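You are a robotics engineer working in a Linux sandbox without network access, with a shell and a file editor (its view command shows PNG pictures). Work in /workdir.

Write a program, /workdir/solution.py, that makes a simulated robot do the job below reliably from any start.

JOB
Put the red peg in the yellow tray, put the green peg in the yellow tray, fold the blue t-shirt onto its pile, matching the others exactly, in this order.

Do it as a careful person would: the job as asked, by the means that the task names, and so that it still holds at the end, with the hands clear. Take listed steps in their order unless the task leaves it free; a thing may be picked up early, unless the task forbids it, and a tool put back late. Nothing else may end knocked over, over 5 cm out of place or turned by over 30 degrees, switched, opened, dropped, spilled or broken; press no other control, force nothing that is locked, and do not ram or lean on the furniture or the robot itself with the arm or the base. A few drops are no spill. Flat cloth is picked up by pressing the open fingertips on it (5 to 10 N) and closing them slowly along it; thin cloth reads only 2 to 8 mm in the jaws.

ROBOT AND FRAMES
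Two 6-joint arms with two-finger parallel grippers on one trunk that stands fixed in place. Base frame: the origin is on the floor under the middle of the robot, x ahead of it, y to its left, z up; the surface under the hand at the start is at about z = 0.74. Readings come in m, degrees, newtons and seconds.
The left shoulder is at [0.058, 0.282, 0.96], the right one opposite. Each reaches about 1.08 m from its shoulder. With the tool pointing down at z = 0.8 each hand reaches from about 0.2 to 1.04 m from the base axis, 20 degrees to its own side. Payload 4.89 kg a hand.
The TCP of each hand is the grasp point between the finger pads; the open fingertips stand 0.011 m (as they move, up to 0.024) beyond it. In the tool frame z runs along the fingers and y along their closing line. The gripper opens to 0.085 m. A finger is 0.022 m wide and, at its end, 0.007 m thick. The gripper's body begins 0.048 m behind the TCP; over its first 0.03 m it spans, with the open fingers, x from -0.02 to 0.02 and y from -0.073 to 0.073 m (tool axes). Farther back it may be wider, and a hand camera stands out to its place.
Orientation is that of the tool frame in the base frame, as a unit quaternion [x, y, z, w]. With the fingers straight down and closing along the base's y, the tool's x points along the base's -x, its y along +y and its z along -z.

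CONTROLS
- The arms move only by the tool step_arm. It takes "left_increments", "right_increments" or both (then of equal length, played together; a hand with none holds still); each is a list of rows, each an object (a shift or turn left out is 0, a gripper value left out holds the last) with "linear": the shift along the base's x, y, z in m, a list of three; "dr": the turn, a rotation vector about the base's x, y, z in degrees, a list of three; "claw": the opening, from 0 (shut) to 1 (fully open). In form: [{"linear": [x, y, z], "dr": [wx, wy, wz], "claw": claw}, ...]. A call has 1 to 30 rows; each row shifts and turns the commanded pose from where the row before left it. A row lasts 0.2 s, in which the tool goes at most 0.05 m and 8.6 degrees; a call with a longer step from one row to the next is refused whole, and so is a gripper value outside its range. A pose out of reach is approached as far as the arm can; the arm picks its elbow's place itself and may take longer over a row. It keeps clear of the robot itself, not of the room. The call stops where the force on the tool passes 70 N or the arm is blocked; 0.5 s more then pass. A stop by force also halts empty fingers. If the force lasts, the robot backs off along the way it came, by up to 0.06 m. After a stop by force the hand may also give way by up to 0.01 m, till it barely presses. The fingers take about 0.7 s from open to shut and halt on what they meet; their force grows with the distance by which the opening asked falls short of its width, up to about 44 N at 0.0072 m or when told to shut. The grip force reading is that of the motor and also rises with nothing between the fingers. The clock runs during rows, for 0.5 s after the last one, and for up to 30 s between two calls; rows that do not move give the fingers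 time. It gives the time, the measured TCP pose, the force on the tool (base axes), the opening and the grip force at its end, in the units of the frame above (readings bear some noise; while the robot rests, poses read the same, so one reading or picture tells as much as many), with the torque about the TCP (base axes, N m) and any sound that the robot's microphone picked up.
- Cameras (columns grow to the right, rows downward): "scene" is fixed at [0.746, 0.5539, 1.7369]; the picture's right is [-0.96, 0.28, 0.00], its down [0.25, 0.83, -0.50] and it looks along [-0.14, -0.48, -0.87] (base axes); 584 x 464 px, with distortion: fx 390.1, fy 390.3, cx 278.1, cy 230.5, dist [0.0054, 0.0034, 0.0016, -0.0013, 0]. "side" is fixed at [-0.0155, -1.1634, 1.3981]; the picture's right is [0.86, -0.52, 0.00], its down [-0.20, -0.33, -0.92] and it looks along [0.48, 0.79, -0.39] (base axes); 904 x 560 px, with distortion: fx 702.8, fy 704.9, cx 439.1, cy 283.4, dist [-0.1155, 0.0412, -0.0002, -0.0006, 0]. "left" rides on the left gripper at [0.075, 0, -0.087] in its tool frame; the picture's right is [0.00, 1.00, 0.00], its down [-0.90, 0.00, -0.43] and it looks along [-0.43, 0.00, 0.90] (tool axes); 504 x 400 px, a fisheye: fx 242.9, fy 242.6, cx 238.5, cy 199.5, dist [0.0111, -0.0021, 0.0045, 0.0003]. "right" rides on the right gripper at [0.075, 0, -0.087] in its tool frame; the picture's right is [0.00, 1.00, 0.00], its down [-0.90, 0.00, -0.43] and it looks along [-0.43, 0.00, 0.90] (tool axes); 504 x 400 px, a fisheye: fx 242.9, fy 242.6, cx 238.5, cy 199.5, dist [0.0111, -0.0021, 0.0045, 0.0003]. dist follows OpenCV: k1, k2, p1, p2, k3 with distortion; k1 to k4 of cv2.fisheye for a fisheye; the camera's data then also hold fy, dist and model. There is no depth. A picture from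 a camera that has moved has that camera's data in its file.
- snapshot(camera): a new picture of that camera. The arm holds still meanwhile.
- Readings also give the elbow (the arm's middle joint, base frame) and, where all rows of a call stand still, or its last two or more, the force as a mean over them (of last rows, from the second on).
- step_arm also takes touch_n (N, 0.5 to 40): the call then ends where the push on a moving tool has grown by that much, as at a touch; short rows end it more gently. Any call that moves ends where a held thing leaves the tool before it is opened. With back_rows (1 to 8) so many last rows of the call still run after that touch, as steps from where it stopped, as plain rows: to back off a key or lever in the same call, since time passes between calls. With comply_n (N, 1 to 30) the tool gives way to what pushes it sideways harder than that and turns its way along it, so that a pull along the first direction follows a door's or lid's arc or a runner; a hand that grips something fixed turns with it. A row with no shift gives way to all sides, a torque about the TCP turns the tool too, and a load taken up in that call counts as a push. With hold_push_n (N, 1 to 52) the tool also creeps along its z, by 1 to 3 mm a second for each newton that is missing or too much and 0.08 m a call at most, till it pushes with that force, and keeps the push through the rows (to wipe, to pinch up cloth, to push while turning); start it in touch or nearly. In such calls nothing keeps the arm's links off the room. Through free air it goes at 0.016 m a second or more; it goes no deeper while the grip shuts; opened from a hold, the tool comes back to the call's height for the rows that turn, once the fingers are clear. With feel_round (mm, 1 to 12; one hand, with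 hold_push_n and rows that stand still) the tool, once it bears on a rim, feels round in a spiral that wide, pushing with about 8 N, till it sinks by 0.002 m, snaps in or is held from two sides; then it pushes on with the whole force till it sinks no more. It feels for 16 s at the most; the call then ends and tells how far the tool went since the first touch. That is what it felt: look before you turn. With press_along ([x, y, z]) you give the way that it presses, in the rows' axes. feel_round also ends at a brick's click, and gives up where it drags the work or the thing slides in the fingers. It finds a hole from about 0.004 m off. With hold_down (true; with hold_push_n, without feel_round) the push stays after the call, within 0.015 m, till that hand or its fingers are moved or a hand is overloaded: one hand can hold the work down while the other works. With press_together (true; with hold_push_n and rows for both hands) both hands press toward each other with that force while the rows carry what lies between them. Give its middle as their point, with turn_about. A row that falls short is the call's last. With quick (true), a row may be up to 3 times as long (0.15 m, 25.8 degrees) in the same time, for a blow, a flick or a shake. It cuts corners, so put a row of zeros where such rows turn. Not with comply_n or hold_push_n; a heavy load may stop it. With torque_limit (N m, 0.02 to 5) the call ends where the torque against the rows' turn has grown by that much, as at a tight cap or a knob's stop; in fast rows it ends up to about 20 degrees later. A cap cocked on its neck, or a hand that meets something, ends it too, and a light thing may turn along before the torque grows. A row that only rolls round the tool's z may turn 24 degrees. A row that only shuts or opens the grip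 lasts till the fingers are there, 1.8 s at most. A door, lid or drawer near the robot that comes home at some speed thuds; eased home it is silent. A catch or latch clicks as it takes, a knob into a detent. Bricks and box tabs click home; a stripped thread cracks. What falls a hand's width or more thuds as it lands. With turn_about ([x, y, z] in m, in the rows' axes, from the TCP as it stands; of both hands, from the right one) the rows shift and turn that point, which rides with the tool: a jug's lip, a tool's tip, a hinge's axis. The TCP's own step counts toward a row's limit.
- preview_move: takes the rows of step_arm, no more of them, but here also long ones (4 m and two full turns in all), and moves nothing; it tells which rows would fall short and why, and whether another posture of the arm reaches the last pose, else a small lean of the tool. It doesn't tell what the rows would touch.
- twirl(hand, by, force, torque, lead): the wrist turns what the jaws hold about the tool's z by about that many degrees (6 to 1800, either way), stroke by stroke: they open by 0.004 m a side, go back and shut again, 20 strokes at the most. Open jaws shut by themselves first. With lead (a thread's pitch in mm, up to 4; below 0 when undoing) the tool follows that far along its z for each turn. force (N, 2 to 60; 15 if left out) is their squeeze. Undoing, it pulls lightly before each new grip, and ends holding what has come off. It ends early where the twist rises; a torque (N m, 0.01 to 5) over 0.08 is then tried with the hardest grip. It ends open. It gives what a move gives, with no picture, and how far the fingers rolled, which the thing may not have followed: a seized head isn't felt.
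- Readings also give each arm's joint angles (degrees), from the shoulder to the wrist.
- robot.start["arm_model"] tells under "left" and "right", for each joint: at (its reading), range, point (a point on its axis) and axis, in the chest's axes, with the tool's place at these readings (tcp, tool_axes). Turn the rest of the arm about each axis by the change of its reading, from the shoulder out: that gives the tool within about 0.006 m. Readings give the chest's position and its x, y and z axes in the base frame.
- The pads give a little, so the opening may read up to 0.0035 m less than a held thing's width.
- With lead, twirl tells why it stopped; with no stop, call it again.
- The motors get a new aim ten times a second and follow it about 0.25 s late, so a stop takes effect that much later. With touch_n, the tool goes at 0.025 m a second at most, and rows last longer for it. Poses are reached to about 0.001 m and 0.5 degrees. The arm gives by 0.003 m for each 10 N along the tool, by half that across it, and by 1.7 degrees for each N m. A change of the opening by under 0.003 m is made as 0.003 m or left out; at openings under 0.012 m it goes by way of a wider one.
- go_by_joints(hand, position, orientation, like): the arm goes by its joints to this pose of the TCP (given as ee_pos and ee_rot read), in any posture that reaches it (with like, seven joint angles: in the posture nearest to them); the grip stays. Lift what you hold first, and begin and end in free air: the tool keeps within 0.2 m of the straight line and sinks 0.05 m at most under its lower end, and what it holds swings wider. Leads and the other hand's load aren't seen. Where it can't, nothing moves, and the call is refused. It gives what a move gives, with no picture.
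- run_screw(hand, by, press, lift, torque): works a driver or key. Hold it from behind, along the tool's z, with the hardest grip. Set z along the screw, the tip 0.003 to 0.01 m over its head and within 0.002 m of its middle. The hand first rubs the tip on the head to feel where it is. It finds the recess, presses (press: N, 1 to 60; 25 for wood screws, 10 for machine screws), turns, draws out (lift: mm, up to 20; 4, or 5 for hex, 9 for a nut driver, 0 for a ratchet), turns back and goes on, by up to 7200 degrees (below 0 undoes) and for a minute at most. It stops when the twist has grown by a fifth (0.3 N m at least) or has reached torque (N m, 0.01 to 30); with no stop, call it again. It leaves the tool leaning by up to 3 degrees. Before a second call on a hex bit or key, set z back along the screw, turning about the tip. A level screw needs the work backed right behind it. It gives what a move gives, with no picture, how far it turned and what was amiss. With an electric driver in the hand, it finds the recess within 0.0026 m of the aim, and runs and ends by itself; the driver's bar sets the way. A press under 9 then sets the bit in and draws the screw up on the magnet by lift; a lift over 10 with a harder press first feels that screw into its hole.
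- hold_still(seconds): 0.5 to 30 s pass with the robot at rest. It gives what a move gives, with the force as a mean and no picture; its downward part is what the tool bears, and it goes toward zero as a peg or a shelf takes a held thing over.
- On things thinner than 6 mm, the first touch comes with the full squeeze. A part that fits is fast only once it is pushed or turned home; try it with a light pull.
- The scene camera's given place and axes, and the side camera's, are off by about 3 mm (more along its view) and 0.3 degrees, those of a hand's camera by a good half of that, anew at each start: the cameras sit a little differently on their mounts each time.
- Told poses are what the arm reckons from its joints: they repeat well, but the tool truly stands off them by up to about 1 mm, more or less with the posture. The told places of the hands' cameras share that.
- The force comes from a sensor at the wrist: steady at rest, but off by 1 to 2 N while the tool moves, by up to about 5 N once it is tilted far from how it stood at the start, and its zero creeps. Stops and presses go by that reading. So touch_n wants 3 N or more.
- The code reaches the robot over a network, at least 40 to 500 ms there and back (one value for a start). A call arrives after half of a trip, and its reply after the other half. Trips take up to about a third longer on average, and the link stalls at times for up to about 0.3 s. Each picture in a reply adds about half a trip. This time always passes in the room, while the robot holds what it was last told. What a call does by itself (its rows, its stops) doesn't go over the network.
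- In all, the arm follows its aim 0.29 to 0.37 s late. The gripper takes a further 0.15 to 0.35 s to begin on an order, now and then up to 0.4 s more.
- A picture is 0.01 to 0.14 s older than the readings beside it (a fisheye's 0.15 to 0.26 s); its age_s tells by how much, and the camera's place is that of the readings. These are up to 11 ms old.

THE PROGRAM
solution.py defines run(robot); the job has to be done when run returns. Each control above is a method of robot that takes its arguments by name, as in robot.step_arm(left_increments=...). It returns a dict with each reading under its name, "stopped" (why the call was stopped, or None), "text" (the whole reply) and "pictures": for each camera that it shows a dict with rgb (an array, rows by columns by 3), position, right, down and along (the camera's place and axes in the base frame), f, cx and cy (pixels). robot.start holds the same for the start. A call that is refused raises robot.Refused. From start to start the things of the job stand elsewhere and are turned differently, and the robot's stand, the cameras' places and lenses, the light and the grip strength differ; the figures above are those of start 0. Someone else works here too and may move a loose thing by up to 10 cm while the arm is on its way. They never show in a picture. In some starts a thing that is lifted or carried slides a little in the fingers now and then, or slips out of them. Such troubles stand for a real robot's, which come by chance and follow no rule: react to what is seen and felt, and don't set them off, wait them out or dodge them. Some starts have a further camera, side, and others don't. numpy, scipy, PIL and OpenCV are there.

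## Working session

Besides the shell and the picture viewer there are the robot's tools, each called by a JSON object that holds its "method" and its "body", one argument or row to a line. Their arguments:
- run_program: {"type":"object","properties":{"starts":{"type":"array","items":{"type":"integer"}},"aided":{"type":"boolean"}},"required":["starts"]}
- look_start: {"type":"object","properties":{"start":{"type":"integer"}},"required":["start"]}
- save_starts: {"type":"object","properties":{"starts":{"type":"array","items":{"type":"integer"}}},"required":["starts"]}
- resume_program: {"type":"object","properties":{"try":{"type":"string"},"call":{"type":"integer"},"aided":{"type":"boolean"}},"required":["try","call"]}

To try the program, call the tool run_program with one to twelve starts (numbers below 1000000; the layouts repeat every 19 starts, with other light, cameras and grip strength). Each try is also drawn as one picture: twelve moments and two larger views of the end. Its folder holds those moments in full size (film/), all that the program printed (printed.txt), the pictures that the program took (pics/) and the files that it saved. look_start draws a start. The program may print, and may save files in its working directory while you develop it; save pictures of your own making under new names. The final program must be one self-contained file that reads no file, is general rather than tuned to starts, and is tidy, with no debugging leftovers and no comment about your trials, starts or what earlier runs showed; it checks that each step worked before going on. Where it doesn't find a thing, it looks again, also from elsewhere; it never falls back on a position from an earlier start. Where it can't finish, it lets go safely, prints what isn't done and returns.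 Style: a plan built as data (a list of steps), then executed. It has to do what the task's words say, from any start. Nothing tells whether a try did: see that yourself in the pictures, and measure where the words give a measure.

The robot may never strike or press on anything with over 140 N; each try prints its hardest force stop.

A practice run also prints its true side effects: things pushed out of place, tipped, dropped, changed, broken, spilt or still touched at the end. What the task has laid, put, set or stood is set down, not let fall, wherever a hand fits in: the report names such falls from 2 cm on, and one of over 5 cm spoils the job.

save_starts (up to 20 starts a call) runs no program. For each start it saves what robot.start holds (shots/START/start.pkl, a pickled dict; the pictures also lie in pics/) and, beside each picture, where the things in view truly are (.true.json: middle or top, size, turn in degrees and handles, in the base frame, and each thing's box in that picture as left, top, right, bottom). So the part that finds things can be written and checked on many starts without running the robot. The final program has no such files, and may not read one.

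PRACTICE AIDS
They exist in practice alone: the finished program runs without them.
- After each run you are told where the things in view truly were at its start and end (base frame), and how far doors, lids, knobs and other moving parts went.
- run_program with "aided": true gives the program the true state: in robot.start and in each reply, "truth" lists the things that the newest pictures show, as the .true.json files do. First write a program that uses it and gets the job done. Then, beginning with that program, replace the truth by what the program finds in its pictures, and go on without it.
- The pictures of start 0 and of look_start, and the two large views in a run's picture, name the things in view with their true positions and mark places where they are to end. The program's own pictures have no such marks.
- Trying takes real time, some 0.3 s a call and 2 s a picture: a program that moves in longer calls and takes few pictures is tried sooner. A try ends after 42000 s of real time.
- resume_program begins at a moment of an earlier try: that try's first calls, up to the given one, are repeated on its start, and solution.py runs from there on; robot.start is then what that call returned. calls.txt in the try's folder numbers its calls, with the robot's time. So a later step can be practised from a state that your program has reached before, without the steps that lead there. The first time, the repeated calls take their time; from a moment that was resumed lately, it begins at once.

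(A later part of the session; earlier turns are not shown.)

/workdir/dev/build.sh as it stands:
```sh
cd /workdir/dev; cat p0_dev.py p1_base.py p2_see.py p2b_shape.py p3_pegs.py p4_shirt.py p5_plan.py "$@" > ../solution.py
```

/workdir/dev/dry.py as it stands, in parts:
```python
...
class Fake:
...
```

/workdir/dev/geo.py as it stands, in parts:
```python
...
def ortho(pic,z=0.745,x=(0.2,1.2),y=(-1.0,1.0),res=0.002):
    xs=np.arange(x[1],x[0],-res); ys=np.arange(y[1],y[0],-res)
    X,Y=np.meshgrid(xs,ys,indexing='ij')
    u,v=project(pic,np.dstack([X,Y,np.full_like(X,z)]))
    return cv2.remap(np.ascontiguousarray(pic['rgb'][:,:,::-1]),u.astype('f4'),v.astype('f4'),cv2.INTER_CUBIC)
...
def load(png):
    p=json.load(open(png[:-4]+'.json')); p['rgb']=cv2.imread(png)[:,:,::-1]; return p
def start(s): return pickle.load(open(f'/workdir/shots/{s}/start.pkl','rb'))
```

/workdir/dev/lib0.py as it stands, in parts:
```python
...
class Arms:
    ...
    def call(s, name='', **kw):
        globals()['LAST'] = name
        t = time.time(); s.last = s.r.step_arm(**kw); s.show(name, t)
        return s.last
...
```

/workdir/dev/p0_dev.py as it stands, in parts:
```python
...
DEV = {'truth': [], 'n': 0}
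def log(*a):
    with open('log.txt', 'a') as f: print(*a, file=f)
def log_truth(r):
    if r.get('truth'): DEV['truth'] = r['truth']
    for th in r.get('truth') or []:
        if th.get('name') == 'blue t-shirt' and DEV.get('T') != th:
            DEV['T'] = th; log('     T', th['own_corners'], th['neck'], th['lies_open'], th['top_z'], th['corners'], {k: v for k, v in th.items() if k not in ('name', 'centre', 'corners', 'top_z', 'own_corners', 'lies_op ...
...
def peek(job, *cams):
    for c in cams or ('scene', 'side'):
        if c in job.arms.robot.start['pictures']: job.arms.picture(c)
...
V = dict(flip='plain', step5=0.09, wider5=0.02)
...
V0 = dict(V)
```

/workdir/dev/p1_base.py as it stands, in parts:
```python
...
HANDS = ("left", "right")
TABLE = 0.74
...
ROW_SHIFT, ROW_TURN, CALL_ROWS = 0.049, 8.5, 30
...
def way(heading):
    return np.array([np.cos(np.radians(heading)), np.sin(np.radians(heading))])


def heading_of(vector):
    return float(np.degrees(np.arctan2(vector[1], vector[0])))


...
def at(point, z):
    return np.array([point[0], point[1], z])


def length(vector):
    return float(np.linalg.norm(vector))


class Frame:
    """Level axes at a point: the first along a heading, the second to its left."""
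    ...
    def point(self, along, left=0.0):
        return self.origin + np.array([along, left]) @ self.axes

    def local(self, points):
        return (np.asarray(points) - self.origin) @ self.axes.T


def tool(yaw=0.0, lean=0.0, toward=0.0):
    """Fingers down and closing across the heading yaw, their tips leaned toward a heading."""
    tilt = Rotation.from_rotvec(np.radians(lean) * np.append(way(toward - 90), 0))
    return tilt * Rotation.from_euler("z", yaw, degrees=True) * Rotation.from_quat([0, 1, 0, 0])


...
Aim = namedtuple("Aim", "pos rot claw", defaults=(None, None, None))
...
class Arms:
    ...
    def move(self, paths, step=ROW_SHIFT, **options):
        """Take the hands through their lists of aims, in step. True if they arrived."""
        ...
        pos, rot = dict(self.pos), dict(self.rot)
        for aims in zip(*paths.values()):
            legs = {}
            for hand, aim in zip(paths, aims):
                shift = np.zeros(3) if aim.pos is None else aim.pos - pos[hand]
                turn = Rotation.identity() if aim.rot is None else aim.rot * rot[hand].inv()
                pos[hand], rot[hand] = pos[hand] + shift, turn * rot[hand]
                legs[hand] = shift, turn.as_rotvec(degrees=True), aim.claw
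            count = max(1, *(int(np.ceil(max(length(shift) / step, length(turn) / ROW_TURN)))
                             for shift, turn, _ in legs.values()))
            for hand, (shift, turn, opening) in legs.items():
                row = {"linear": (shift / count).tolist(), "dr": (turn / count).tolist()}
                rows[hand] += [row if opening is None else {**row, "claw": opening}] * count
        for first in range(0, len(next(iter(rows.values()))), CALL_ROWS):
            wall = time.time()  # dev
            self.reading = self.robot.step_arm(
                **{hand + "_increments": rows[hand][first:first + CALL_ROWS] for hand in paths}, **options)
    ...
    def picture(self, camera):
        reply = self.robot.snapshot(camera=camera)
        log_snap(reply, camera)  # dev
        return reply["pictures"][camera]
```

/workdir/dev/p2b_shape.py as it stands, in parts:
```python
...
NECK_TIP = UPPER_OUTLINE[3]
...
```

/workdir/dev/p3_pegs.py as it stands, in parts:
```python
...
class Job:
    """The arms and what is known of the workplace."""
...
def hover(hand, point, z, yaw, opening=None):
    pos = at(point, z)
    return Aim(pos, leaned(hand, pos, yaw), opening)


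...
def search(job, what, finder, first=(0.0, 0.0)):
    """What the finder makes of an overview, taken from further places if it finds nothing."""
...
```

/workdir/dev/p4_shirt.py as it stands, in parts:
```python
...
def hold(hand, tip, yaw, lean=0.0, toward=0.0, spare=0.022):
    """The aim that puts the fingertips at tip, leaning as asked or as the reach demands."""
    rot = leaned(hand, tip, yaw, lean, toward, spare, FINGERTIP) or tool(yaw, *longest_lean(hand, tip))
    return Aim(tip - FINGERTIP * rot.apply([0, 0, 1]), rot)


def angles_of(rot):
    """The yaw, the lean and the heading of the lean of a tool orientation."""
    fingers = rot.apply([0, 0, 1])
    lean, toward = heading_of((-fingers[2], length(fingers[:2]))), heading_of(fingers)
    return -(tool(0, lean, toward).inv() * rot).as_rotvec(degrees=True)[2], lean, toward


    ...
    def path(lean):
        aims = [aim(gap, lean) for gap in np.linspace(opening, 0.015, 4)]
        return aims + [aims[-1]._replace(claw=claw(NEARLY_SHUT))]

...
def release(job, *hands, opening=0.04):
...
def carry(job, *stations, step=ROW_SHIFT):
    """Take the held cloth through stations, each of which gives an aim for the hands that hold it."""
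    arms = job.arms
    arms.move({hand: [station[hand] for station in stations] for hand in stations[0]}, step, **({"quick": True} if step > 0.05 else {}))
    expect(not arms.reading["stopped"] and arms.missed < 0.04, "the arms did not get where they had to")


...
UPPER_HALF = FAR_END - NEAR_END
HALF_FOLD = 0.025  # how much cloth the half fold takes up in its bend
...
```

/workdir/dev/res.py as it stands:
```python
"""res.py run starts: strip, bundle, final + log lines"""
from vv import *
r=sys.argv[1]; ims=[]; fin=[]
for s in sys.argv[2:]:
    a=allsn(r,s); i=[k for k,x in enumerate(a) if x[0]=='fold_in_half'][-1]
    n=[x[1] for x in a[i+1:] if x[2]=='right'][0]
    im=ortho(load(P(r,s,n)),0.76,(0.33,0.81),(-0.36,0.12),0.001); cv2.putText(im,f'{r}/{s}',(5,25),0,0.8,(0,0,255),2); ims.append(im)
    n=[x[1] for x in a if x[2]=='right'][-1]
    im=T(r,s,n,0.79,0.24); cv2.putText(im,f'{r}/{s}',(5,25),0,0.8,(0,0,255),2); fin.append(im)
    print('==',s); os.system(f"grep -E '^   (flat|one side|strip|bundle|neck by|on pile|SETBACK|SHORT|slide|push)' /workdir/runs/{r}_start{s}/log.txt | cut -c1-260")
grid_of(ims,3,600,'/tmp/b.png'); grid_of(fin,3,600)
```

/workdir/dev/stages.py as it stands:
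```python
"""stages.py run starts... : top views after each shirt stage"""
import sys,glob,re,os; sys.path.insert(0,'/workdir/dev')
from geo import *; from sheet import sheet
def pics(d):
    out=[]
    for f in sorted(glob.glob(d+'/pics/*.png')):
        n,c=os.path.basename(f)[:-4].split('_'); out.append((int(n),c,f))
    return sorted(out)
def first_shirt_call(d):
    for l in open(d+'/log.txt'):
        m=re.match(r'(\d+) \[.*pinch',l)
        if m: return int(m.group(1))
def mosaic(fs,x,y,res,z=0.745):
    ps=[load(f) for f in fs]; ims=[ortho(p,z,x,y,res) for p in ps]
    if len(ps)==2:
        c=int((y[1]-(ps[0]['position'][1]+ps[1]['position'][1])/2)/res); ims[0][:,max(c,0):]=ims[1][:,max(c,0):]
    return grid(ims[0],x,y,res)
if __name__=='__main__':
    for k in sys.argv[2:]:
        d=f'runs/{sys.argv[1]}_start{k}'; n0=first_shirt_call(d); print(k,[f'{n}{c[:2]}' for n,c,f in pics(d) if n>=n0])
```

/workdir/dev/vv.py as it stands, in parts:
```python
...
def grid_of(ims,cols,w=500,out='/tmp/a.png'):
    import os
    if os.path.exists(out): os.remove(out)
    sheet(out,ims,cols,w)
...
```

View /tmp/a.png

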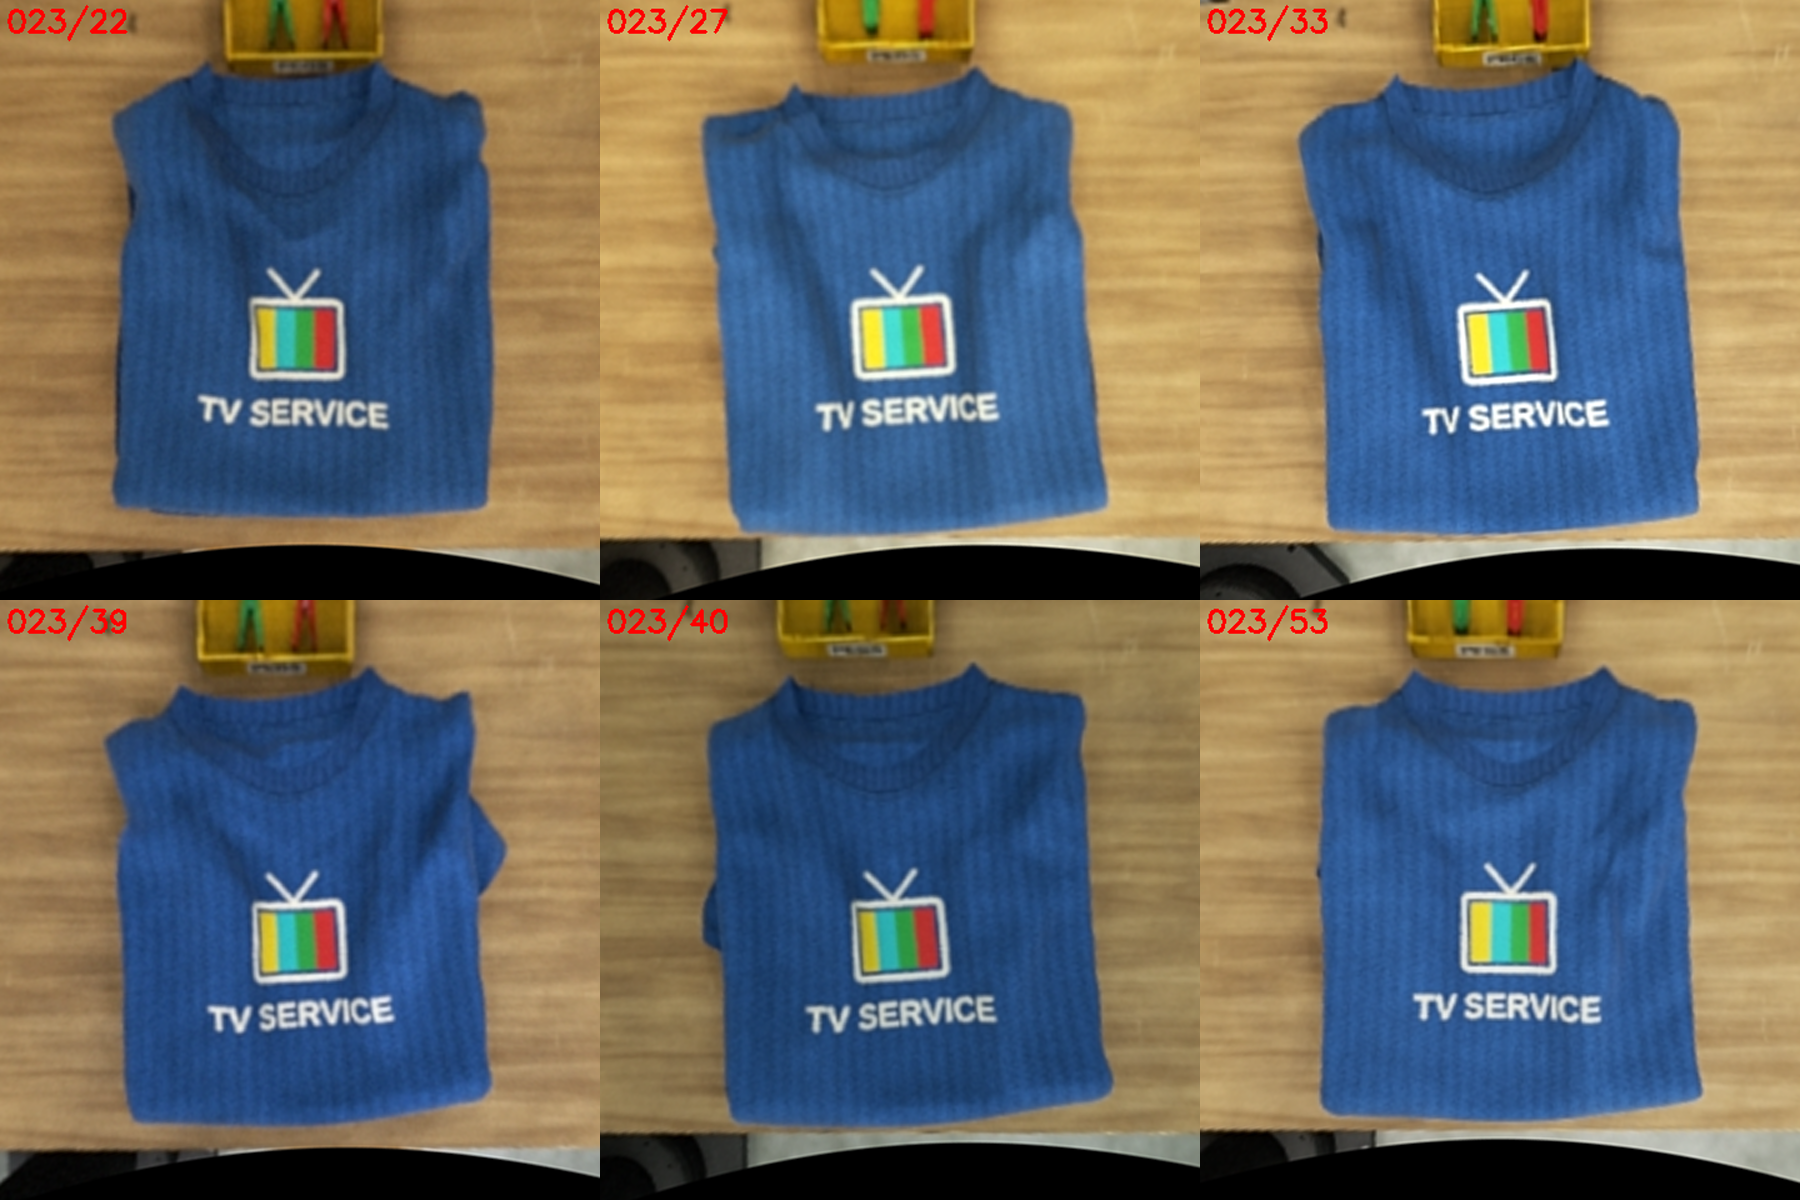

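View /tmp/b.png

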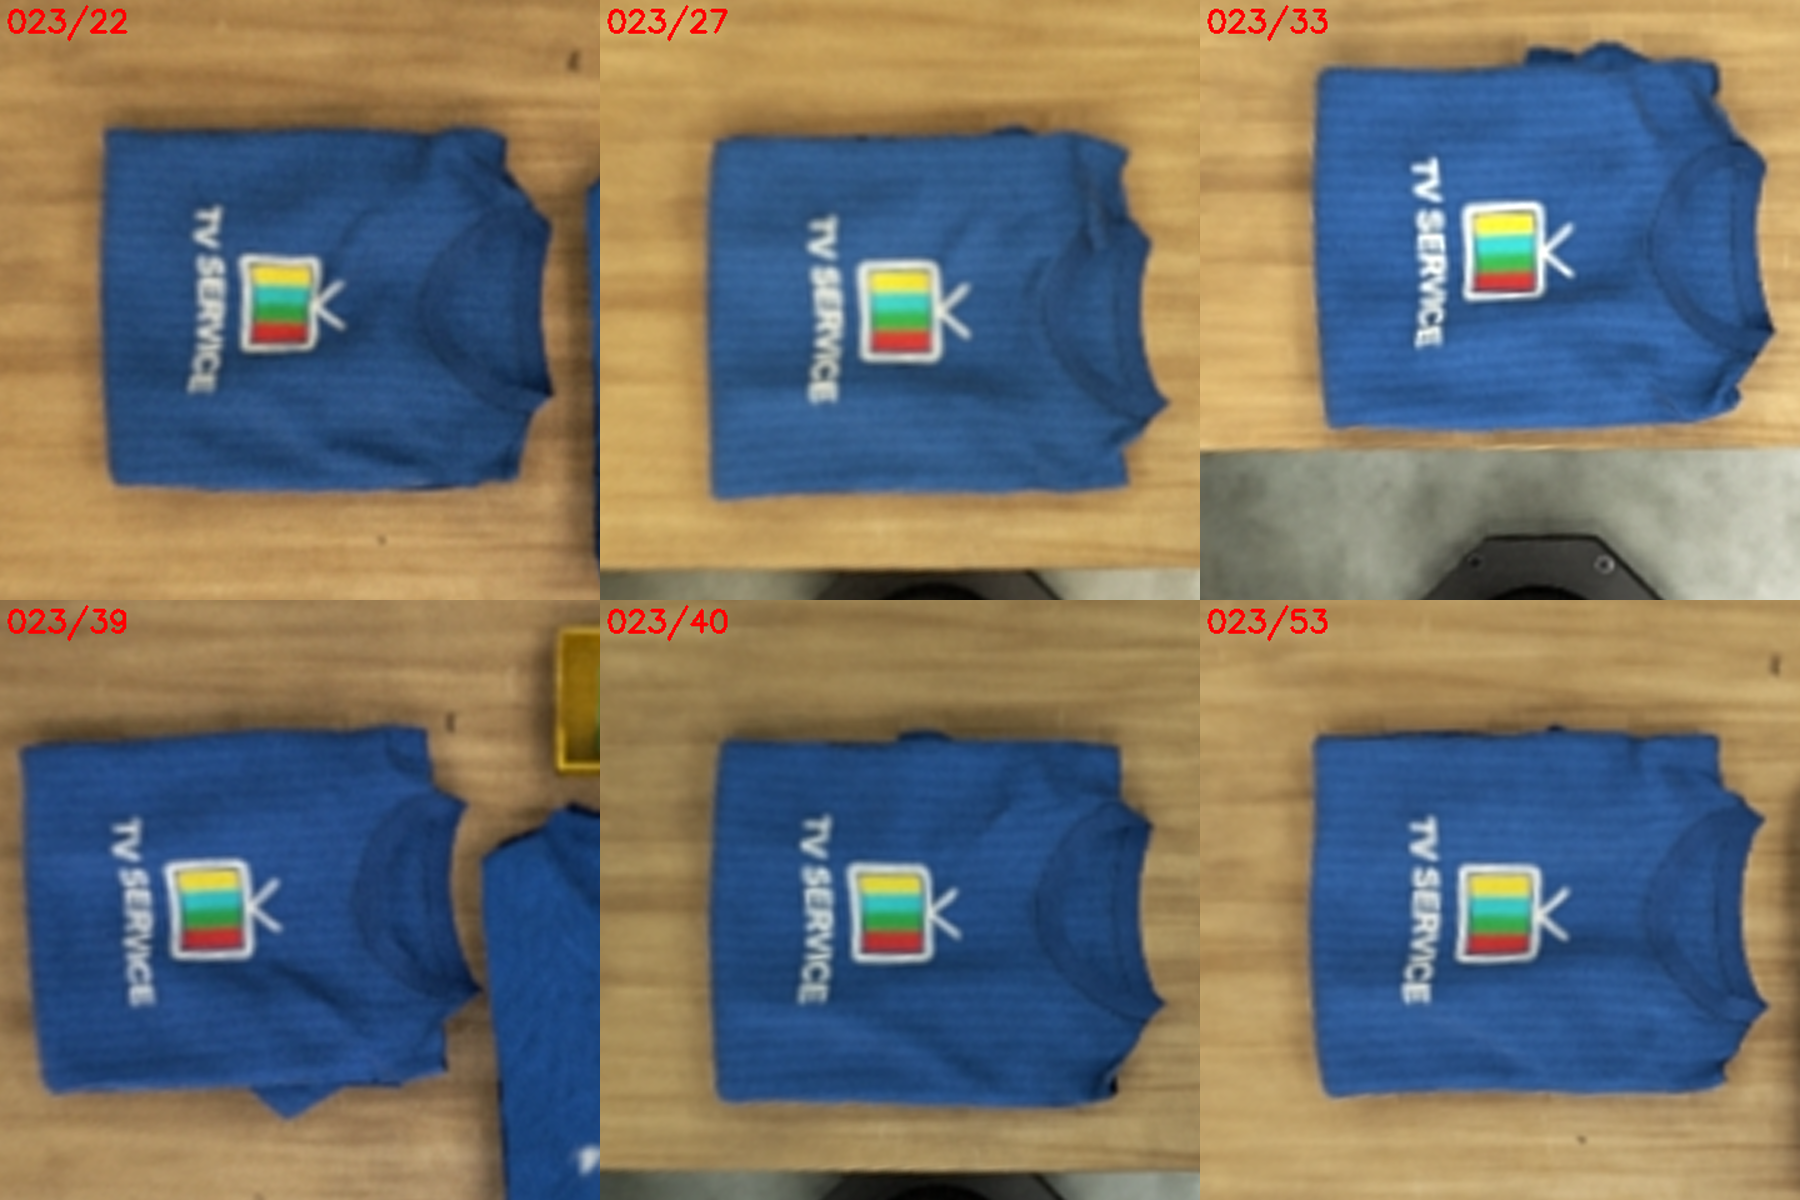

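```bash
cd /workdir
cat > dev/tips.py <<'EOF'
import re,sys,numpy as np
for rs in sys.argv[1:]:
    r,s=rs.split('/'); st=None; print('==',rs); last=None; call=''
    for l in open(f'/workdir/runs/{r}_start{s}/log.txt'):
        if l.startswith('STAGE'): st=l.split()[1]
        m=re.match(r'(\d+) (\[\S+\]|snap \w+)',l)
        if m: call=m.group(0)
        if l.startswith('     T') and st and re.search('half|second_fold|lay|result|slide',st):
            v=re.findall(r'\[(-?[\d.]+), (-?[\d.]+), (-?[\d.]+)\]',l)[:5]; v=np.array(v,float)
            print(f'{st[:14]:14s} {call[:28]:28s} neck',v[4].round(3),'B',(v[2]-v[4]).round(3),'A',(v[3]-v[4]).round(3))
EOF
python3 dev/tips.py 022/4 022/12 022/1 018/0 018/10 | cut -c1-150; ls -la --time-style=full-iso runs/014_start14 runs/013_start14 | head -30; grep -c . runs/014_start14/calls.txt; grep "fold_in_half" runs/023_start39/log.txt | cut -c1-200
```

```text
== 022/4
fold_in_half   112 [carry<take_cloth<fold_i neck [0.563 0.402 0.742] B [ 0.048 -0.125  0.004] A [-0.015 -0.13   0.035]
fold_in_half   113 [take_cloth<fold_in_half neck [0.562 0.401 0.742] B [ 0.049 -0.123  0.004] A [-0.013 -0.128  0.034]
fold_in_half   114 [take_cloth<fold_in_half neck [0.562 0.401 0.742] B [ 0.049 -0.123  0.004] A [-0.012 -0.128  0.034]
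fold_in_half   115 [take_cloth<fold_in_half neck [0.562 0.4   0.742] B [ 0.049 -0.121  0.004] A [-0.011 -0.127  0.034]
fold_in_half   116 [carry<fold_in_half]     neck [ 0.572 -0.309  0.767] B [-0.104  0.085 -0.018] A [ 0.133  0.133 -0.013]
fold_in_half   117 snap scene               neck [ 0.572 -0.307  0.771] B [-0.104  0.083 -0.022] A [ 0.133  0.131 -0.017]
fold_in_half   118 [release<fold_in_half]   neck [ 0.571 -0.317  0.742] B [-0.102  0.093  0.007] A [0.135 0.142 0.015]
== 022/12
fold_in_half   152 [carry<take_cloth<fold_i neck [0.56  0.426 0.742] B [ 0.043 -0.14   0.015] A [ 0.01  -0.141  0.025]
fold_in_half   153 [take_cloth<fold_in_half neck [0.559 0.425 0.742] B [ 0.046 -0.137  0.014] A [ 0.013 -0.138  0.025]
fold_in_half   154 [take_cloth<fold_in_half neck [0.558 0.425 0.742] B [ 0.047 -0.137  0.015] A [ 0.013 -0.138  0.025]
fold_in_half   155 [carry<fold_in_half]     neck [ 0.567 -0.279  0.766] B [-0.113  0.1   -0.017] A [ 0.114  0.149 -0.016]
fold_in_half   157 [release<fold_in_half]   neck [ 0.569 -0.285  0.742] B [-0.114  0.106  0.007] A [0.112 0.156 0.01 ]
lay_on_pile    167 [carry<take_cloth<lay_on neck [ 0.569 -0.285  0.742] B [-0.115  0.106  0.007] A [0.111 0.156 0.01 ]
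lay_on_pile    168 [take_cloth<lay_on_pile] neck [ 0.569 -0.285  0.742] B [-0.114  0.105  0.007] A [0.105 0.152 0.013]
lay_on_pile    169 [carry<lay_on_pile]      neck [ 0.562 -0.099  1.081] B [-0.107  0.096  0.037] A [0.093 0.108 0.005]
lay_on_pile    170 snap side                neck [ 0.562 -0.099  1.081] B [-0.107  0.096  0.037] A [0.093 0.108 0.006]
lay_on_pile    171 [carry<lay_on_pile]      neck [ 0.387 -0.451  1.069] B [-0.101 -0.107  0.027] A [-0.098  0.1   -0.011]
lay_on_pile    172 snap scene               neck [ 0.387 -0.451  1.069] B [-0.102 -0.108  0.027] A [-0.099  0.1   -0.011]
lay_on_pile    173 snap side                neck [ 0.387 -0.451  1.069] B [-0.101 -0.107  0.027] A [-0.098  0.1   -0.011]
lay_on_pile    174 [carry<lay_on_pile]      neck [ 0.667 -0.449  0.824] B [-0.104 -0.116 -0.033] A [-0.199  0.094 -0.036]
lay_on_pile    175 snap scene               neck [ 0.667 -0.449  0.823] B [-0.103 -0.116 -0.033] A [-0.199  0.094 -0.035]
lay_on_pile    176 snap side                neck [ 0.667 -0.45   0.823] B [-0.104 -0.115 -0.033] A [-0.199  0.095 -0.035]
lay_on_pile    177 [release<lay_on_pile]    neck [ 0.676 -0.449  0.781] B [-0.112 -0.118  0.008] A [-0.208  0.094  0.007]
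check_result   178 [check_result]           neck [ 0.676 -0.449  0.781] B [-0.112 -0.118  0.008] A [-0.208  0.094  0.007]
== 022/1
fold_in_half   148 [carry<take_cloth<fold_i neck [0.57  0.43  0.742] B [ 0.026 -0.127  0.012] A [-0.012 -0.144  0.015]
fold_in_half   149 [take_cloth<fold_in_half neck [0.571 0.427 0.745] B [ 0.029 -0.119  0.009] A [-0.013 -0.138  0.012]
fold_in_half   150 [carry<fold_in_half]     neck [ 0.6   -0.258  0.775] B [-0.111  0.059 -0.026] A [ 0.116  0.125 -0.027]
fold_in_half   152 [release<fold_in_half]   neck [ 0.6   -0.257  0.77 ] B [-0.11   0.058 -0.019] A [ 0.116  0.124 -0.019]
lay_on_pile    162 [carry<take_cloth<lay_on neck [ 0.6   -0.257  0.77 ] B [-0.11   0.058 -0.024] A [ 0.116  0.124 -0.018]
lay_on_pile    163 [take_cloth<lay_on_pile] neck [ 0.601 -0.257  0.77 ] B [-0.113  0.058 -0.024] A [ 0.108  0.119 -0.019]
lay_on_pile    164 [carry<lay_on_pile]      neck [ 0.595 -0.099  1.089] B [-0.115  0.075  0.015] A [0.112 0.096 0.   ]
lay_on_pile    165 snap side                neck [ 0.595 -0.099  1.089] B [-0.115  0.075  0.015] A [0.113 0.096 0.   ]
lay_on_pile    166 [carry<lay_on_pile]      neck [ 0.349 -0.393  1.079] B [-0.071 -0.119  0.007] A [-0.086  0.117 -0.01 ]
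lay_on_pile    167 snap scene               neck [ 0.349 -0.393  1.079] B [-0.071 -0.119  0.007] A [-0.085  0.116 -0.01 ]
lay_on_pile    168 snap side                neck [ 0.348 -0.393  1.079] B [-0.07  -0.119  0.007] A [-0.085  0.117 -0.01 ]
lay_on_pile    169 [carry<lay_on_pile]      neck [ 0.62  -0.377  0.83 ] B [-0.062 -0.117 -0.039] A [-0.162  0.104 -0.066]
lay_on_pile    170 snap scene               neck [ 0.62  -0.377  0.831] B [-0.062 -0.117 -0.04 ] A [-0.161  0.104 -0.068]
lay_on_pile    171 snap side                neck [ 0.62  -0.377  0.83 ] B [-0.062 -0.117 -0.039] A [-0.161  0.104 -0.067]
lay_on_pile    172 [release<lay_on_pile]    neck [ 0.634 -0.372  0.781] B [-0.076 -0.118  0.01 ] A [-0.175  0.1   -0.019]
== 018/0
fold_in_half   118 [overview<look_at_shirt< neck [0.568 0.421 0.742] B [ 0.051 -0.133  0.014] A [-0.008 -0.121  0.019]
fold_in_half   123 [carry<take_cloth<fold_i neck [0.568 0.421 0.742] B [ 0.052 -0.133  0.014] A [-0.008 -0.121  0.019]
fold_in_half   124 [take_cloth<fold_in_half neck [0.569 0.423 0.742] B [ 0.052 -0.131  0.012] A [-0.01  -0.121  0.019]
fold_in_half   125 [take_cloth<fold_in_half neck [0.569 0.425 0.742] B [ 0.054 -0.126  0.01 ] A [-0.006 -0.117  0.019]
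fold_in_half   126 [carry<fold_in_half]     neck [ 0.57  -0.014  1.042] B [-0.027 -0.013 -0.155] A [ 0.091 -0.028 -0.185]
fold_in_half   127 snap side                neck [ 0.57  -0.014  1.042] B [-0.032 -0.015 -0.156] A [ 0.09  -0.025 -0.186]
fold_in_half   128 snap side                neck [ 0.57  -0.014  1.042] B [-0.036 -0.016 -0.156] A [ 0.09  -0.023 -0.187]
fold_in_half   129 [carry<fold_in_half]     neck [ 0.581 -0.3    0.761] B [-0.087  0.111 -0.012] A [ 0.082  0.125 -0.011]
fold_in_half   132 [release<fold_in_half]   neck [ 0.58  -0.301  0.759] B [-0.085  0.112 -0.009] A [ 0.082  0.127 -0.006]
lay_on_pile    138 [carry<take_cloth<lay_on neck [ 0.581 -0.301  0.759] B [-0.087  0.112 -0.012] A [ 0.082  0.127 -0.012]
lay_on_pile    139 [take_cloth<lay_on_pile] neck [ 0.582 -0.302  0.758] B [-0.09   0.112 -0.01 ] A [ 0.079  0.128 -0.011]
lay_on_pile    141 [carry<lay_on_pile]      neck [ 0.58  -0.118  1.064] B [-0.091  0.097  0.028] A [0.077 0.122 0.046]
lay_on_pile    142 snap side                neck [ 0.58  -0.119  1.065] B [-0.091  0.098  0.027] A [0.077 0.123 0.045]
lay_on_pile    143 [carry<lay_on_pile]      neck [ 0.404 -0.427  1.041] B [-0.099 -0.088  0.027] A [-0.122  0.078  0.044]
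lay_on_pile    144 snap scene               neck [ 0.404 -0.427  1.041] B [-0.099 -0.088  0.027] A [-0.121  0.078  0.043]
lay_on_pile    145 snap side                neck [ 0.404 -0.427  1.041] B [-0.098 -0.088  0.028] A [-0.121  0.078  0.043]
lay_on_pile    146 [carry<lay_on_pile]      neck [ 0.699 -0.422  0.793] B [-0.127 -0.084 -0.004] A [-0.14   0.076 -0.006]
lay_on_pile    147 snap scene               neck [ 0.699 -0.422  0.793] B [-0.127 -0.084 -0.004] A [-0.14   0.076 -0.006]
lay_on_pile    148 snap side                neck [ 0.699 -0.422  0.793] B [-0.127 -0.084 -0.004] A [-0.14   0.076 -0.006]
lay_on_pile    149 [release<lay_on_pile]    neck [ 0.699 -0.422  0.781] B [-0.127 -0.084  0.008] A [-0.14   0.075  0.007]
lay_on_pile    150 [look_at_pile<lay_on_pil neck [ 0.699 -0.422  0.781] B [-0.127 -0.084  0.008] A [-0.14   0.075  0.007]
== 018/10
fold_in_half   112 [carry<take_cloth<fold_i neck [0.575 0.444 0.742] B [ 0.044 -0.117  0.01 ] A [-0.006 -0.132  0.022]
fold_in_half   113 [take_cloth<fold_in_half neck [0.576 0.444 0.742] B [ 0.044 -0.112  0.008] A [-0.003 -0.128  0.022]
fold_in_half   114 [carry<fold_in_half]     neck [0.563 0.062 1.002] B [-0.136 -0.034 -0.134] A [ 0.143 -0.097 -0.153]
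fold_in_half   115 snap side                neck [0.563 0.064 1.003] B [-0.154 -0.031 -0.131] A [ 0.153 -0.084 -0.158]
fold_in_half   116 [pull_taut<fold_in_half] neck [0.563 0.063 1.002] B [-0.135 -0.015 -0.133] A [ 0.14  -0.082 -0.158]
fold_in_half   117 [pull_taut<fold_in_half] neck [0.558 0.065 1.027] B [-0.147 -0.012 -0.159] A [ 0.146 -0.079 -0.184]
fold_in_half   118 [pull_taut<fold_in_half] neck [0.557 0.066 1.027] B [-0.146 -0.013 -0.159] A [ 0.146 -0.078 -0.185]
fold_in_half   120 [carry<fold_in_half]     neck [ 0.566 -0.272  0.742] B [-0.129  0.101  0.005] A [ 0.178  0.168 -0.001]
fold_in_half   121 snap side                neck [ 0.566 -0.272  0.742] B [-0.129  0.101  0.005] A [ 0.178  0.168 -0.001]
fold_in_half   123 [release<fold_in_half]   neck [ 0.566 -0.272  0.742] B [-0.129  0.101  0.006] A [ 0.178  0.168 -0.001]
lay_on_pile    129 [carry<take_cloth<lay_on neck [ 0.564 -0.273  0.742] B [-0.127  0.102  0.005] A [ 0.18   0.168 -0.001]
lay_on_pile    130 [take_cloth<lay_on_pile] neck [ 0.568 -0.272  0.742] B [-0.113  0.099  0.018] A [ 0.166  0.148 -0.001]
lay_on_pile    132 [carry<lay_on_pile]      neck [ 0.561 -0.091  1.072] B [-0.112  0.092  0.051] A [0.147 0.064 0.006]
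lay_on_pile    133 snap side                neck [ 0.561 -0.092  1.073] B [-0.112  0.093  0.049] A [0.147 0.065 0.004]
lay_on_pile    134 [pull_taut<lay_on_pile]  neck [ 0.561 -0.092  1.072] B [-0.112  0.093  0.051] A [0.147 0.066 0.005]
lay_on_pile    135 [pull_taut<lay_on_pile]  neck [ 0.55  -0.09   1.083] B [-0.115  0.091  0.039] A [ 0.157  0.064 -0.007]
lay_on_pile    136 [pull_taut<lay_on_pile]  neck [ 0.55  -0.09   1.083] B [-0.115  0.091  0.039] A [ 0.156  0.064 -0.007]
lay_on_pile    137 [carry<lay_on_pile]      neck [ 0.454 -0.434  1.057] B [-0.095 -0.113  0.044] A [-0.065  0.156 -0.004]
lay_on_pile    138 snap scene               neck [ 0.454 -0.434  1.057] B [-0.094 -0.114  0.044] A [-0.066  0.157 -0.004]
lay_on_pile    139 snap side                neck [ 0.454 -0.434  1.057] B [-0.094 -0.114  0.044] A [-0.064  0.156 -0.004]
lay_on_pile    140 [carry<lay_on_pile]      neck [ 0.734 -0.425  0.814] B [-0.101 -0.112 -0.014] A [-0.155  0.143 -0.025]
lay_on_pile    141 snap scene               neck [ 0.734 -0.424  0.816] B [-0.101 -0.113 -0.016] A [-0.156  0.142 -0.027]
lay_on_pile    142 snap side                neck [ 0.734 -0.425  0.815] B [-0.101 -0.112 -0.015] A [-0.155  0.143 -0.026]
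lay_on_pile    143 [release<lay_on_pile]    neck [ 0.739 -0.429  0.781] B [-0.103 -0.115  0.021] A [-0.161  0.147  0.008]
runs/013_start14:
total 1576
drwxr-xr-x   4 agent agent    4096 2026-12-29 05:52:32.749171568 +0000 .
drwxr-xr-x 120 agent agent    4096 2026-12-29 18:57:08.938892165 +0000 ..
-rw-r--r--   1 agent agent    3150 1970-01-01 00:00:00.000000000 +0000 calls.txt
drwxr-xr-x   2 agent agent    4096 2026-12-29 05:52:32.721171567 +0000 film
-rw-r--r--   1 agent agent 1507339 1970-01-01 00:00:00.000000000 +0000 film.png
-rw-r--r--   1 agent agent   28074 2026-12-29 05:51:19.957168908 +0000 log.txt
drwxr-xr-x   2 agent agent    4096 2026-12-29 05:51:19.915583749 +0000 pics
-rw-r--r--   1 agent agent       0 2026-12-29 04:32:55.796996975 +0000 printed.txt
-rw-r--r--   1 agent agent   48320 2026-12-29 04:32:55.221736691 +0000 solution.py

runs/014_start14:
total 1156
drwxr-xr-x   4 agent agent    4096 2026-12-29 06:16:34.033224246 +0000 .
drwxr-xr-x 120 agent agent    4096 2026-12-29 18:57:08.938892165 +0000 ..
-rw-r--r--   1 agent agent     344 1970-01-01 00:00:00.000000000 +0000 calls.txt
drwxr-xr-x   2 agent agent    4096 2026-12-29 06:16:34.025224246 +0000 film
-rw-r--r--   1 agent agent 1102656 1970-01-01 00:00:00.000000000 +0000 film.png
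-rw-r--r--   1 agent agent    1798 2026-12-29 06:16:04.981223184 +0000 log.txt
drwxr-xr-x   2 agent agent    4096 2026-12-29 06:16:04.973416913 +0000 pics
-rw-r--r--   1 agent agent     809 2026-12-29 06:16:05.177223192 +0000 printed.txt
-rw-r--r--   1 agent agent   47356 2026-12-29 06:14:45.712415367 +0000 solution.py
19
STAGE fold_in_half
121 [carry<take_cloth<fold_in_half] t=230.0 rows=20 wall=15 stop=None | l [0.676, 0.444, 0.801] F [0.6, -0.2, -0.2] w 0.0504 ff 0.1 | r [0.411, 0.439, 0.803] F [0.9, 0.5, 1.0] w 0.05 ff 0.1
122 [carry<take_cloth<fold_in_half] t=231.4 rows=3 wall=31 stop=None | l [0.676, 0.444, 0.763] F [0.4, 0.2, 4.3] w 0.0504 ff 0.5 | r [0.412, 0.439, 0.765] F [0.5, 1.1, 2.6] w 0.05 ff 0.6
123 [take_cloth<fold_in_half] t=235.2 rows=11 wall=177 stop=None | l [0.67, 0.432, 0.767] F [0.4, 1.3, 7.0] w 0.004 ff 36.6 | r [0.42, 0.426, 0.768] F [0.2, 1.1, 5.5] w 0.0032 ff 44.2
124 [carry<fold_in_half] t=240.8 rows=23 wall=206 stop=None | l [0.692, -0.194, 0.783] F [0.1, 0.0, 0.7] w 0.004 ff 34.7 | r [0.437, -0.204, 0.784] F [1.0, 0.3, 1.8] w 0.0032 ff 44.0
126 [release<fold_in_half] t=243.2 rows=3 wall=81 stop=None | l [0.678, -0.18, 0.853] F [0.5, 0.1, -0.4] w 0.04 ff 0.0 | r [0.437, -0.204, 0.854] F [0.7, 0.2, 0.0] w 0.04 ff 0.0
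```

```bash
cd /workdir; for s in 39 40; do grep -E "^   strip|starts|fold_in_half" runs/023_start$s/log.txt | cut -c1-110; done; sed -n '121,126p' runs/023_start39/calls.txt; cat > dev/e17.py <<'EOF'

STATES = {39: ((0.548, 0.465), 91.7, -0.004, None), 40: ((0.573, 0.398), 89.4, -0.01, None)}
EOF
cd dev; python3 - <<'EOF'
import re
for s in (22,27,33,39,40,53):
    t=open(f'/workdir/runs/023_start{s}/log.txt').read()
    m=re.search(r'   strip \[(.*?)\] \S+ \S+ (\S+) \[(.*?)\]',t); st=re.search(r'starts (\[\[.*?\]\]) hem (\S+)',t)
    n=re.findall(r'(\d+) \[take_cloth<fold_in_half\]',t)[-1]
    pos=re.findall(r'\[take_cloth<fold_in_half\].*?l \[(.*?)\]',t)[-1]
    print(f"    {s}: ({[float(v) for v in m[1].split()]}, {m[2]}, {float(m[3].split()[1])}, {st[1]}, [{pos}]),  # call {n}")
EOF
```

```text
   strip [0.548 0.465] 89.7 0.95 91.7 [-0.    -0.004] edges [[0.134, 0.136, 0.137, 0.136, 0.135, 0.137, 0.136,
STAGE fold_in_half
      starts [[-0.046, -0.119], [-0.042, 0.116]] hem -0.659 crease -0.352
121 [carry<take_cloth<fold_in_half] t=230.0 rows=20 wall=15 stop=None | l [0.676, 0.444, 0.801] F [0.6, -0.2, 
122 [carry<take_cloth<fold_in_half] t=231.4 rows=3 wall=31 stop=None | l [0.676, 0.444, 0.763] F [0.4, 0.2, 4.
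123 [take_cloth<fold_in_half] t=235.2 rows=11 wall=177 stop=None | l [0.67, 0.432, 0.767] F [0.4, 1.3, 7.0] w 
124 [carry<fold_in_half] t=240.8 rows=23 wall=206 stop=None | l [0.692, -0.194, 0.783] F [0.1, 0.0, 0.7] w 0.0
126 [release<fold_in_half] t=243.2 rows=3 wall=81 stop=None | l [0.678, -0.18, 0.853] F [0.5, 0.1, -0.4] w 0.0
   strip [0.573 0.398] 88.4 0.96 89.4 [-0.   -0.01] edges [[0.134, 0.136, 0.138, 0.14, 0.14, 0.142, 0.141, 0.1
STAGE fold_in_half
      starts [[-0.045, -0.119], [-0.045, 0.121]] hem -0.662 crease -0.352
99 [carry<take_cloth<fold_in_half] t=226.7 rows=19 wall=15 stop=None | l [0.695, 0.377, 0.801] F [-0.6, -0.6, 
100 [carry<take_cloth<fold_in_half] t=228.4 rows=3 wall=29 stop=None | l [0.695, 0.376, 0.763] F [-1.6, -1.0, 
101 [take_cloth<fold_in_half] t=232.5 rows=11 wall=196 stop=None | l [0.688, 0.363, 0.767] F [-1.7, -0.5, 4.8]
102 [take_cloth<fold_in_half] t=234.8 rows=6 wall=98 stop=None | l [0.688, 0.363, 0.767] F [-1.9, -0.4, 4.6] w
103 [take_cloth<fold_in_half] t=237.8 rows=6 wall=138 stop=None | l [0.688, 0.363, 0.767] F [-1.9, -0.3, 4.7] 
104 [carry<fold_in_half] t=243.4 rows=23 wall=265 stop=None | l [0.684, -0.262, 0.785] F [-1.7, 0.1, 1.3] w 0.
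106 [release<fold_in_half] t=247.3 rows=3 wall=118 stop=None | l [0.669, -0.244, 0.852] F [-1.0, -1.1, -0.1] w
121 230.0 s step_arm
122 231.4 s step_arm
123 235.2 s step_arm
124 240.8 s step_arm
125 240.9 s snapshot
126 243.2 s step_arm
    22: ([0.56, 0.4], 90.0, 0.005, [[-0.045, -0.116], [-0.045, 0.121]], [0.686, 0.366, 0.766]),  # call 119
    27: ([0.56, 0.402], 90.2, -0.004, [[-0.047, -0.119], [-0.042, 0.116]], [0.681, 0.365, 0.767]),  # call 115
    33: ([0.601, 0.392], 90.9, 0.006, [[-0.056, -0.116], [-0.041, 0.119]], [0.73, 0.347, 0.767]),  # call 135
    39: ([0.548, 0.465], 91.7, -0.004, [[-0.046, -0.119], [-0.042, 0.116]], [0.67, 0.432, 0.767]),  # call 123
    40: ([0.573, 0.398], 89.4, -0.01, [[-0.045, -0.119], [-0.045, 0.121]], [0.688, 0.363, 0.767]),  # call 103
    53: ([0.557, 0.395], 90.3, 0.003, [[-0.046, -0.119], [-0.043, 0.121]], [0.685, 0.36, 0.766]),  # call 107
```

```bash
cd /workdir/dev; python3 - <<'EOF'
s=open('p1_base.py').read()
s=s.replace("length(turn) / ROW_TURN)))","length(turn) / V.get('row_turn', ROW_TURN))))")
open('p1_base.py','w').write(s)
EOF
cat > e17.py <<'EOF'

STATES = {
    22: ([0.56, 0.4], 90.0, 0.005, [[-0.045, -0.116], [-0.045, 0.121]], [0.686, 0.366, 0.766]),  # call 119
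    27: ([0.56, 0.402], 90.2, -0.004, [[-0.047, -0.119], [-0.042, 0.116]], [0.681, 0.365, 0.767]),  # call 115
    33: ([0.601, 0.392], 90.9, 0.006, [[-0.056, -0.116], [-0.041, 0.119]], [0.73, 0.347, 0.767]),  # call 135
    39: ([0.548, 0.465], 91.7, -0.004, [[-0.046, -0.119], [-0.042, 0.116]], [0.67, 0.432, 0.767]),  # call 123
    40: ([0.573, 0.398], 89.4, -0.01, [[-0.045, -0.119], [-0.045, 0.121]], [0.688, 0.363, 0.767]),  # call 103
    53: ([0.557, 0.395], 90.3, 0.003, [[-0.046, -0.119], [-0.043, 0.121]], [0.685, 0.36, 0.766]),  # call 107
}
def run(robot):
    job = Job(robot); V.clear(); V.update(V0)
    neck, heading, off, starts, _ = min(STATES.values(), key=lambda v: length(job.arms.pos["left"] - v[4]))
    strip = Frame(np.array(neck) - off * way(heading + 90), heading); starts = np.array(starts)
    crease = NECK_TIP[0] - UPPER_HALF - HALF_FOLD / 2; signs = dict(zip(HANDS, (-1, 1))); slant = 30
    middle, spread = np.mean(starts, axis=0), starts[1] - starts[0]
    flap = middle[0] - crease; end = flap + 0.005

    def station(past, height, turn, ahead=0.0, wider=0.0):
        aims = {}
        for hand, sign in signs.items():
            tip = strip.point(crease - past + sign * spread[0] / 2 * way(turn)[0], middle[1] + sign * (spread[1] + wider) / 2)
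            yaw = strip.heading - 90 + sign * heading_of(way(slant) * (1, way(turn)[0]))
            lean = np.degrees(np.arcsin(way(slant)[1] * way(turn)[1]))
            roll = Rotation.from_euler("x", -ahead * (hand == "right"), degrees=True)
            rot = tool(yaw, lean, yaw + 90 - sign * 90) * roll
            aims[hand] = hold(hand, at(tip, TABLE + 0.02 + height), *angles_of(rot))
        return aims

    def tips(label):
        for th in DEV["truth"]:
            if th.get("name") == "blue t-shirt":
                def loc(p): return [round(float(v), 3) for v in (*(strip.local(p[:2]) - (crease, 0)), p[2] - TABLE)]
                print(label, "B", loc(th["own_corners"][2]), "A", loc(th["own_corners"][3]), "neck", loc(th["neck"]), "hem", [loc(c)[:2] for c in th["own_corners"][:2]])

    log_truth(robot.start); tips("start")
    parts, step, V["row_turn"] = FLIP(flap, end)
    for part in parts:
        carry(job, *[station(*v) for v in part], step=step); tips(f"t={job.arms.reading['t'] - robot.start['t']:.1f}")
        if len(parts) > 1: peek(job, "side")
    V["row_turn"] = ROW_TURN
    release(job, *HANDS)
    if "DRY" in globals(): return
    job.arms.move({"left": [Aim(at((0.55, 0.3), 1.15), tool(), 1.0)], "right": [hover("right", strip.point(-0.53) + [0.05, 0], 1.14, 0, 1.0)]})
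    job.arms.picture("right"); tips("end")
EOF
cat > f.py <<'EOF'
def FLIP(flap, end):
    return [[(0.03 - flap, 0.045, 35, 35), (0.125 - flap, 0.14, 80, 55), (-0.05, flap - 0.04, 92, 40, 0.004), (0.04, flap - 0.04, 100, 20, -0.03),
             (end - 0.2, 0.25, 110, 10, -0.06), (end - 0.095, 0.15, 135, 0, -0.06), (end - 0.012, 0.05, 165, 0, 0.005), (end, 0.0, 180, 0, 0.02)]], 0.09, 8.5
EOF
cat > dryf.py <<'EOF'
import sys; ks=sys.argv[1:]; sys.argv=sys.argv[:1]
exec(open('/workdir/dev/dry.py').read())
for k in ks:
    f=Fake(int(k)%19); st=G['STATES'][int(k)]; strip=G['Frame'](st[0],st[1])
    for h,sg,p in (('left',-1,st[3][0]),('right',1,st[3][1])):
        f.s[h+'_ee_pos']=st[4] if h=='left' else [*strip.point(*p),.767]; f.s[h+'_ee_rot']=G['tool'](st[1]-90+sg*30).as_quat().tolist()
    f.start=dict(f.s); G['run'](f)
EOF
sh build.sh e17.py f.py; python3 dryf.py 39 40
```

```text
start B [-0.15, 0.041, 0.031] A [0.279, 0.015, 0.001] neck [-0.095, -0.076, 0.002] hem [[-0.064, 0.054], [0.058, 0.079]]
  call 1 None carry 1325  clear 0.039 (5, 6)
t=5.1 B [-0.15, 0.041, 0.031] A [0.279, 0.015, 0.001] neck [-0.095, -0.076, 0.002] hem [[-0.064, 0.054], [0.058, 0.079]]
start B [-0.247, -0.077, 0.031] A [0.182, -0.111, 0.001] neck [-0.194, -0.194, 0.002] hem [[-0.16, -0.065], [-0.037, -0.043]]
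t=5.1 B [-0.247, -0.077, 0.031] A [0.182, -0.111, 0.001] neck [-0.194, -0.194, 0.002] hem [[-0.16, -0.065], [-0.037, -0.043]]
```

{"method": "resume_program", "body": {
  "try": "023_start39",
  "call": 123,
  "aided": true
}}

```text
start 39: the program ran to its end; ended at 247 s after 4 calls; force stops 0; side effects: none; picture: runs/024_start39/film.png
truly, at the start (base frame, m): red peg middle [0.635, 0.483, 0.748], turned 136.0 degrees; peg tray top [0.73, -0.39, 0.744], turned -90.0 degrees; green peg middle [0.414, 0.593, 0.748], turned 102.0 degrees; blue t-shirt middle [0.478, 0.073, 0.749], its own corners (two of the hem, then the upper outer ends) [[0.502, 0.048, 0.767], [0.474, 0.169, 0.75], [0.518, -0.038, 0.771], [0.531, 0.392, 0.741]], the middle of its top edge [0.633, 0.021, 0.742], 44% lying open; folded blue t-shirt middle [0.471, -0.409, 0.769], turned -87.0 degrees
truly, at the end (base frame, m): red peg middle [0.729, -0.415, 0.752], turned 179.0 degrees; peg tray top [0.73, -0.39, 0.744], turned -90.0 degrees; green peg middle [0.728, -0.368, 0.752], turned 180.0 degrees; blue t-shirt middle [0.563, -0.062, 0.753], its own corners (two of the hem, then the upper outer ends) [[0.647, -0.188, 0.751], [0.511, -0.198, 0.747], [0.467, -0.137, 0.748], [0.639, -0.121, 0.753]], the middle of its top edge [0.576, -0.235, 0.742], 28% lying open
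start B [0.23, -0.069, 0.01] A [0.239, -0.005, 0.017] neck [0.357, -0.011, 0.002] hem [[-0.298, -0.085], [-0.306, 0.053]]
t=5.6 B [-0.249, 0.097, 0.007] A [-0.239, -0.08, 0.012] neck [-0.345, -0.009, 0.003] hem [[-0.305, -0.086], [-0.31, 0.054]]
end B [-0.248, 0.095, 0.008] A [-0.237, -0.078, 0.013] neck [-0.349, -0.011, 0.002] hem [[-0.304, -0.084], [-0.31, 0.053]]
```

```bash
cd /workdir/dev; cat > fl.py <<'EOF'
"""fl.py runs...: the last right picture of resumed flips"""
from vv import *
ims=[]
for d in sys.argv[1:]:
    d=glob.glob(f'/workdir/runs/{d}_*')[0]; f=sorted(glob.glob(d+'/pics/*right.png'))[-1]
    im=ortho(load(f),0.76,(0.33,0.81),(-0.36,0.14),0.001); cv2.putText(im,os.path.basename(d),(5,25),0,0.8,(0,0,255),2); ims.append(im)
grid_of(ims,min(len(ims),3),500)
EOF
python3 fl.py 024
```

```text
(no output)
```

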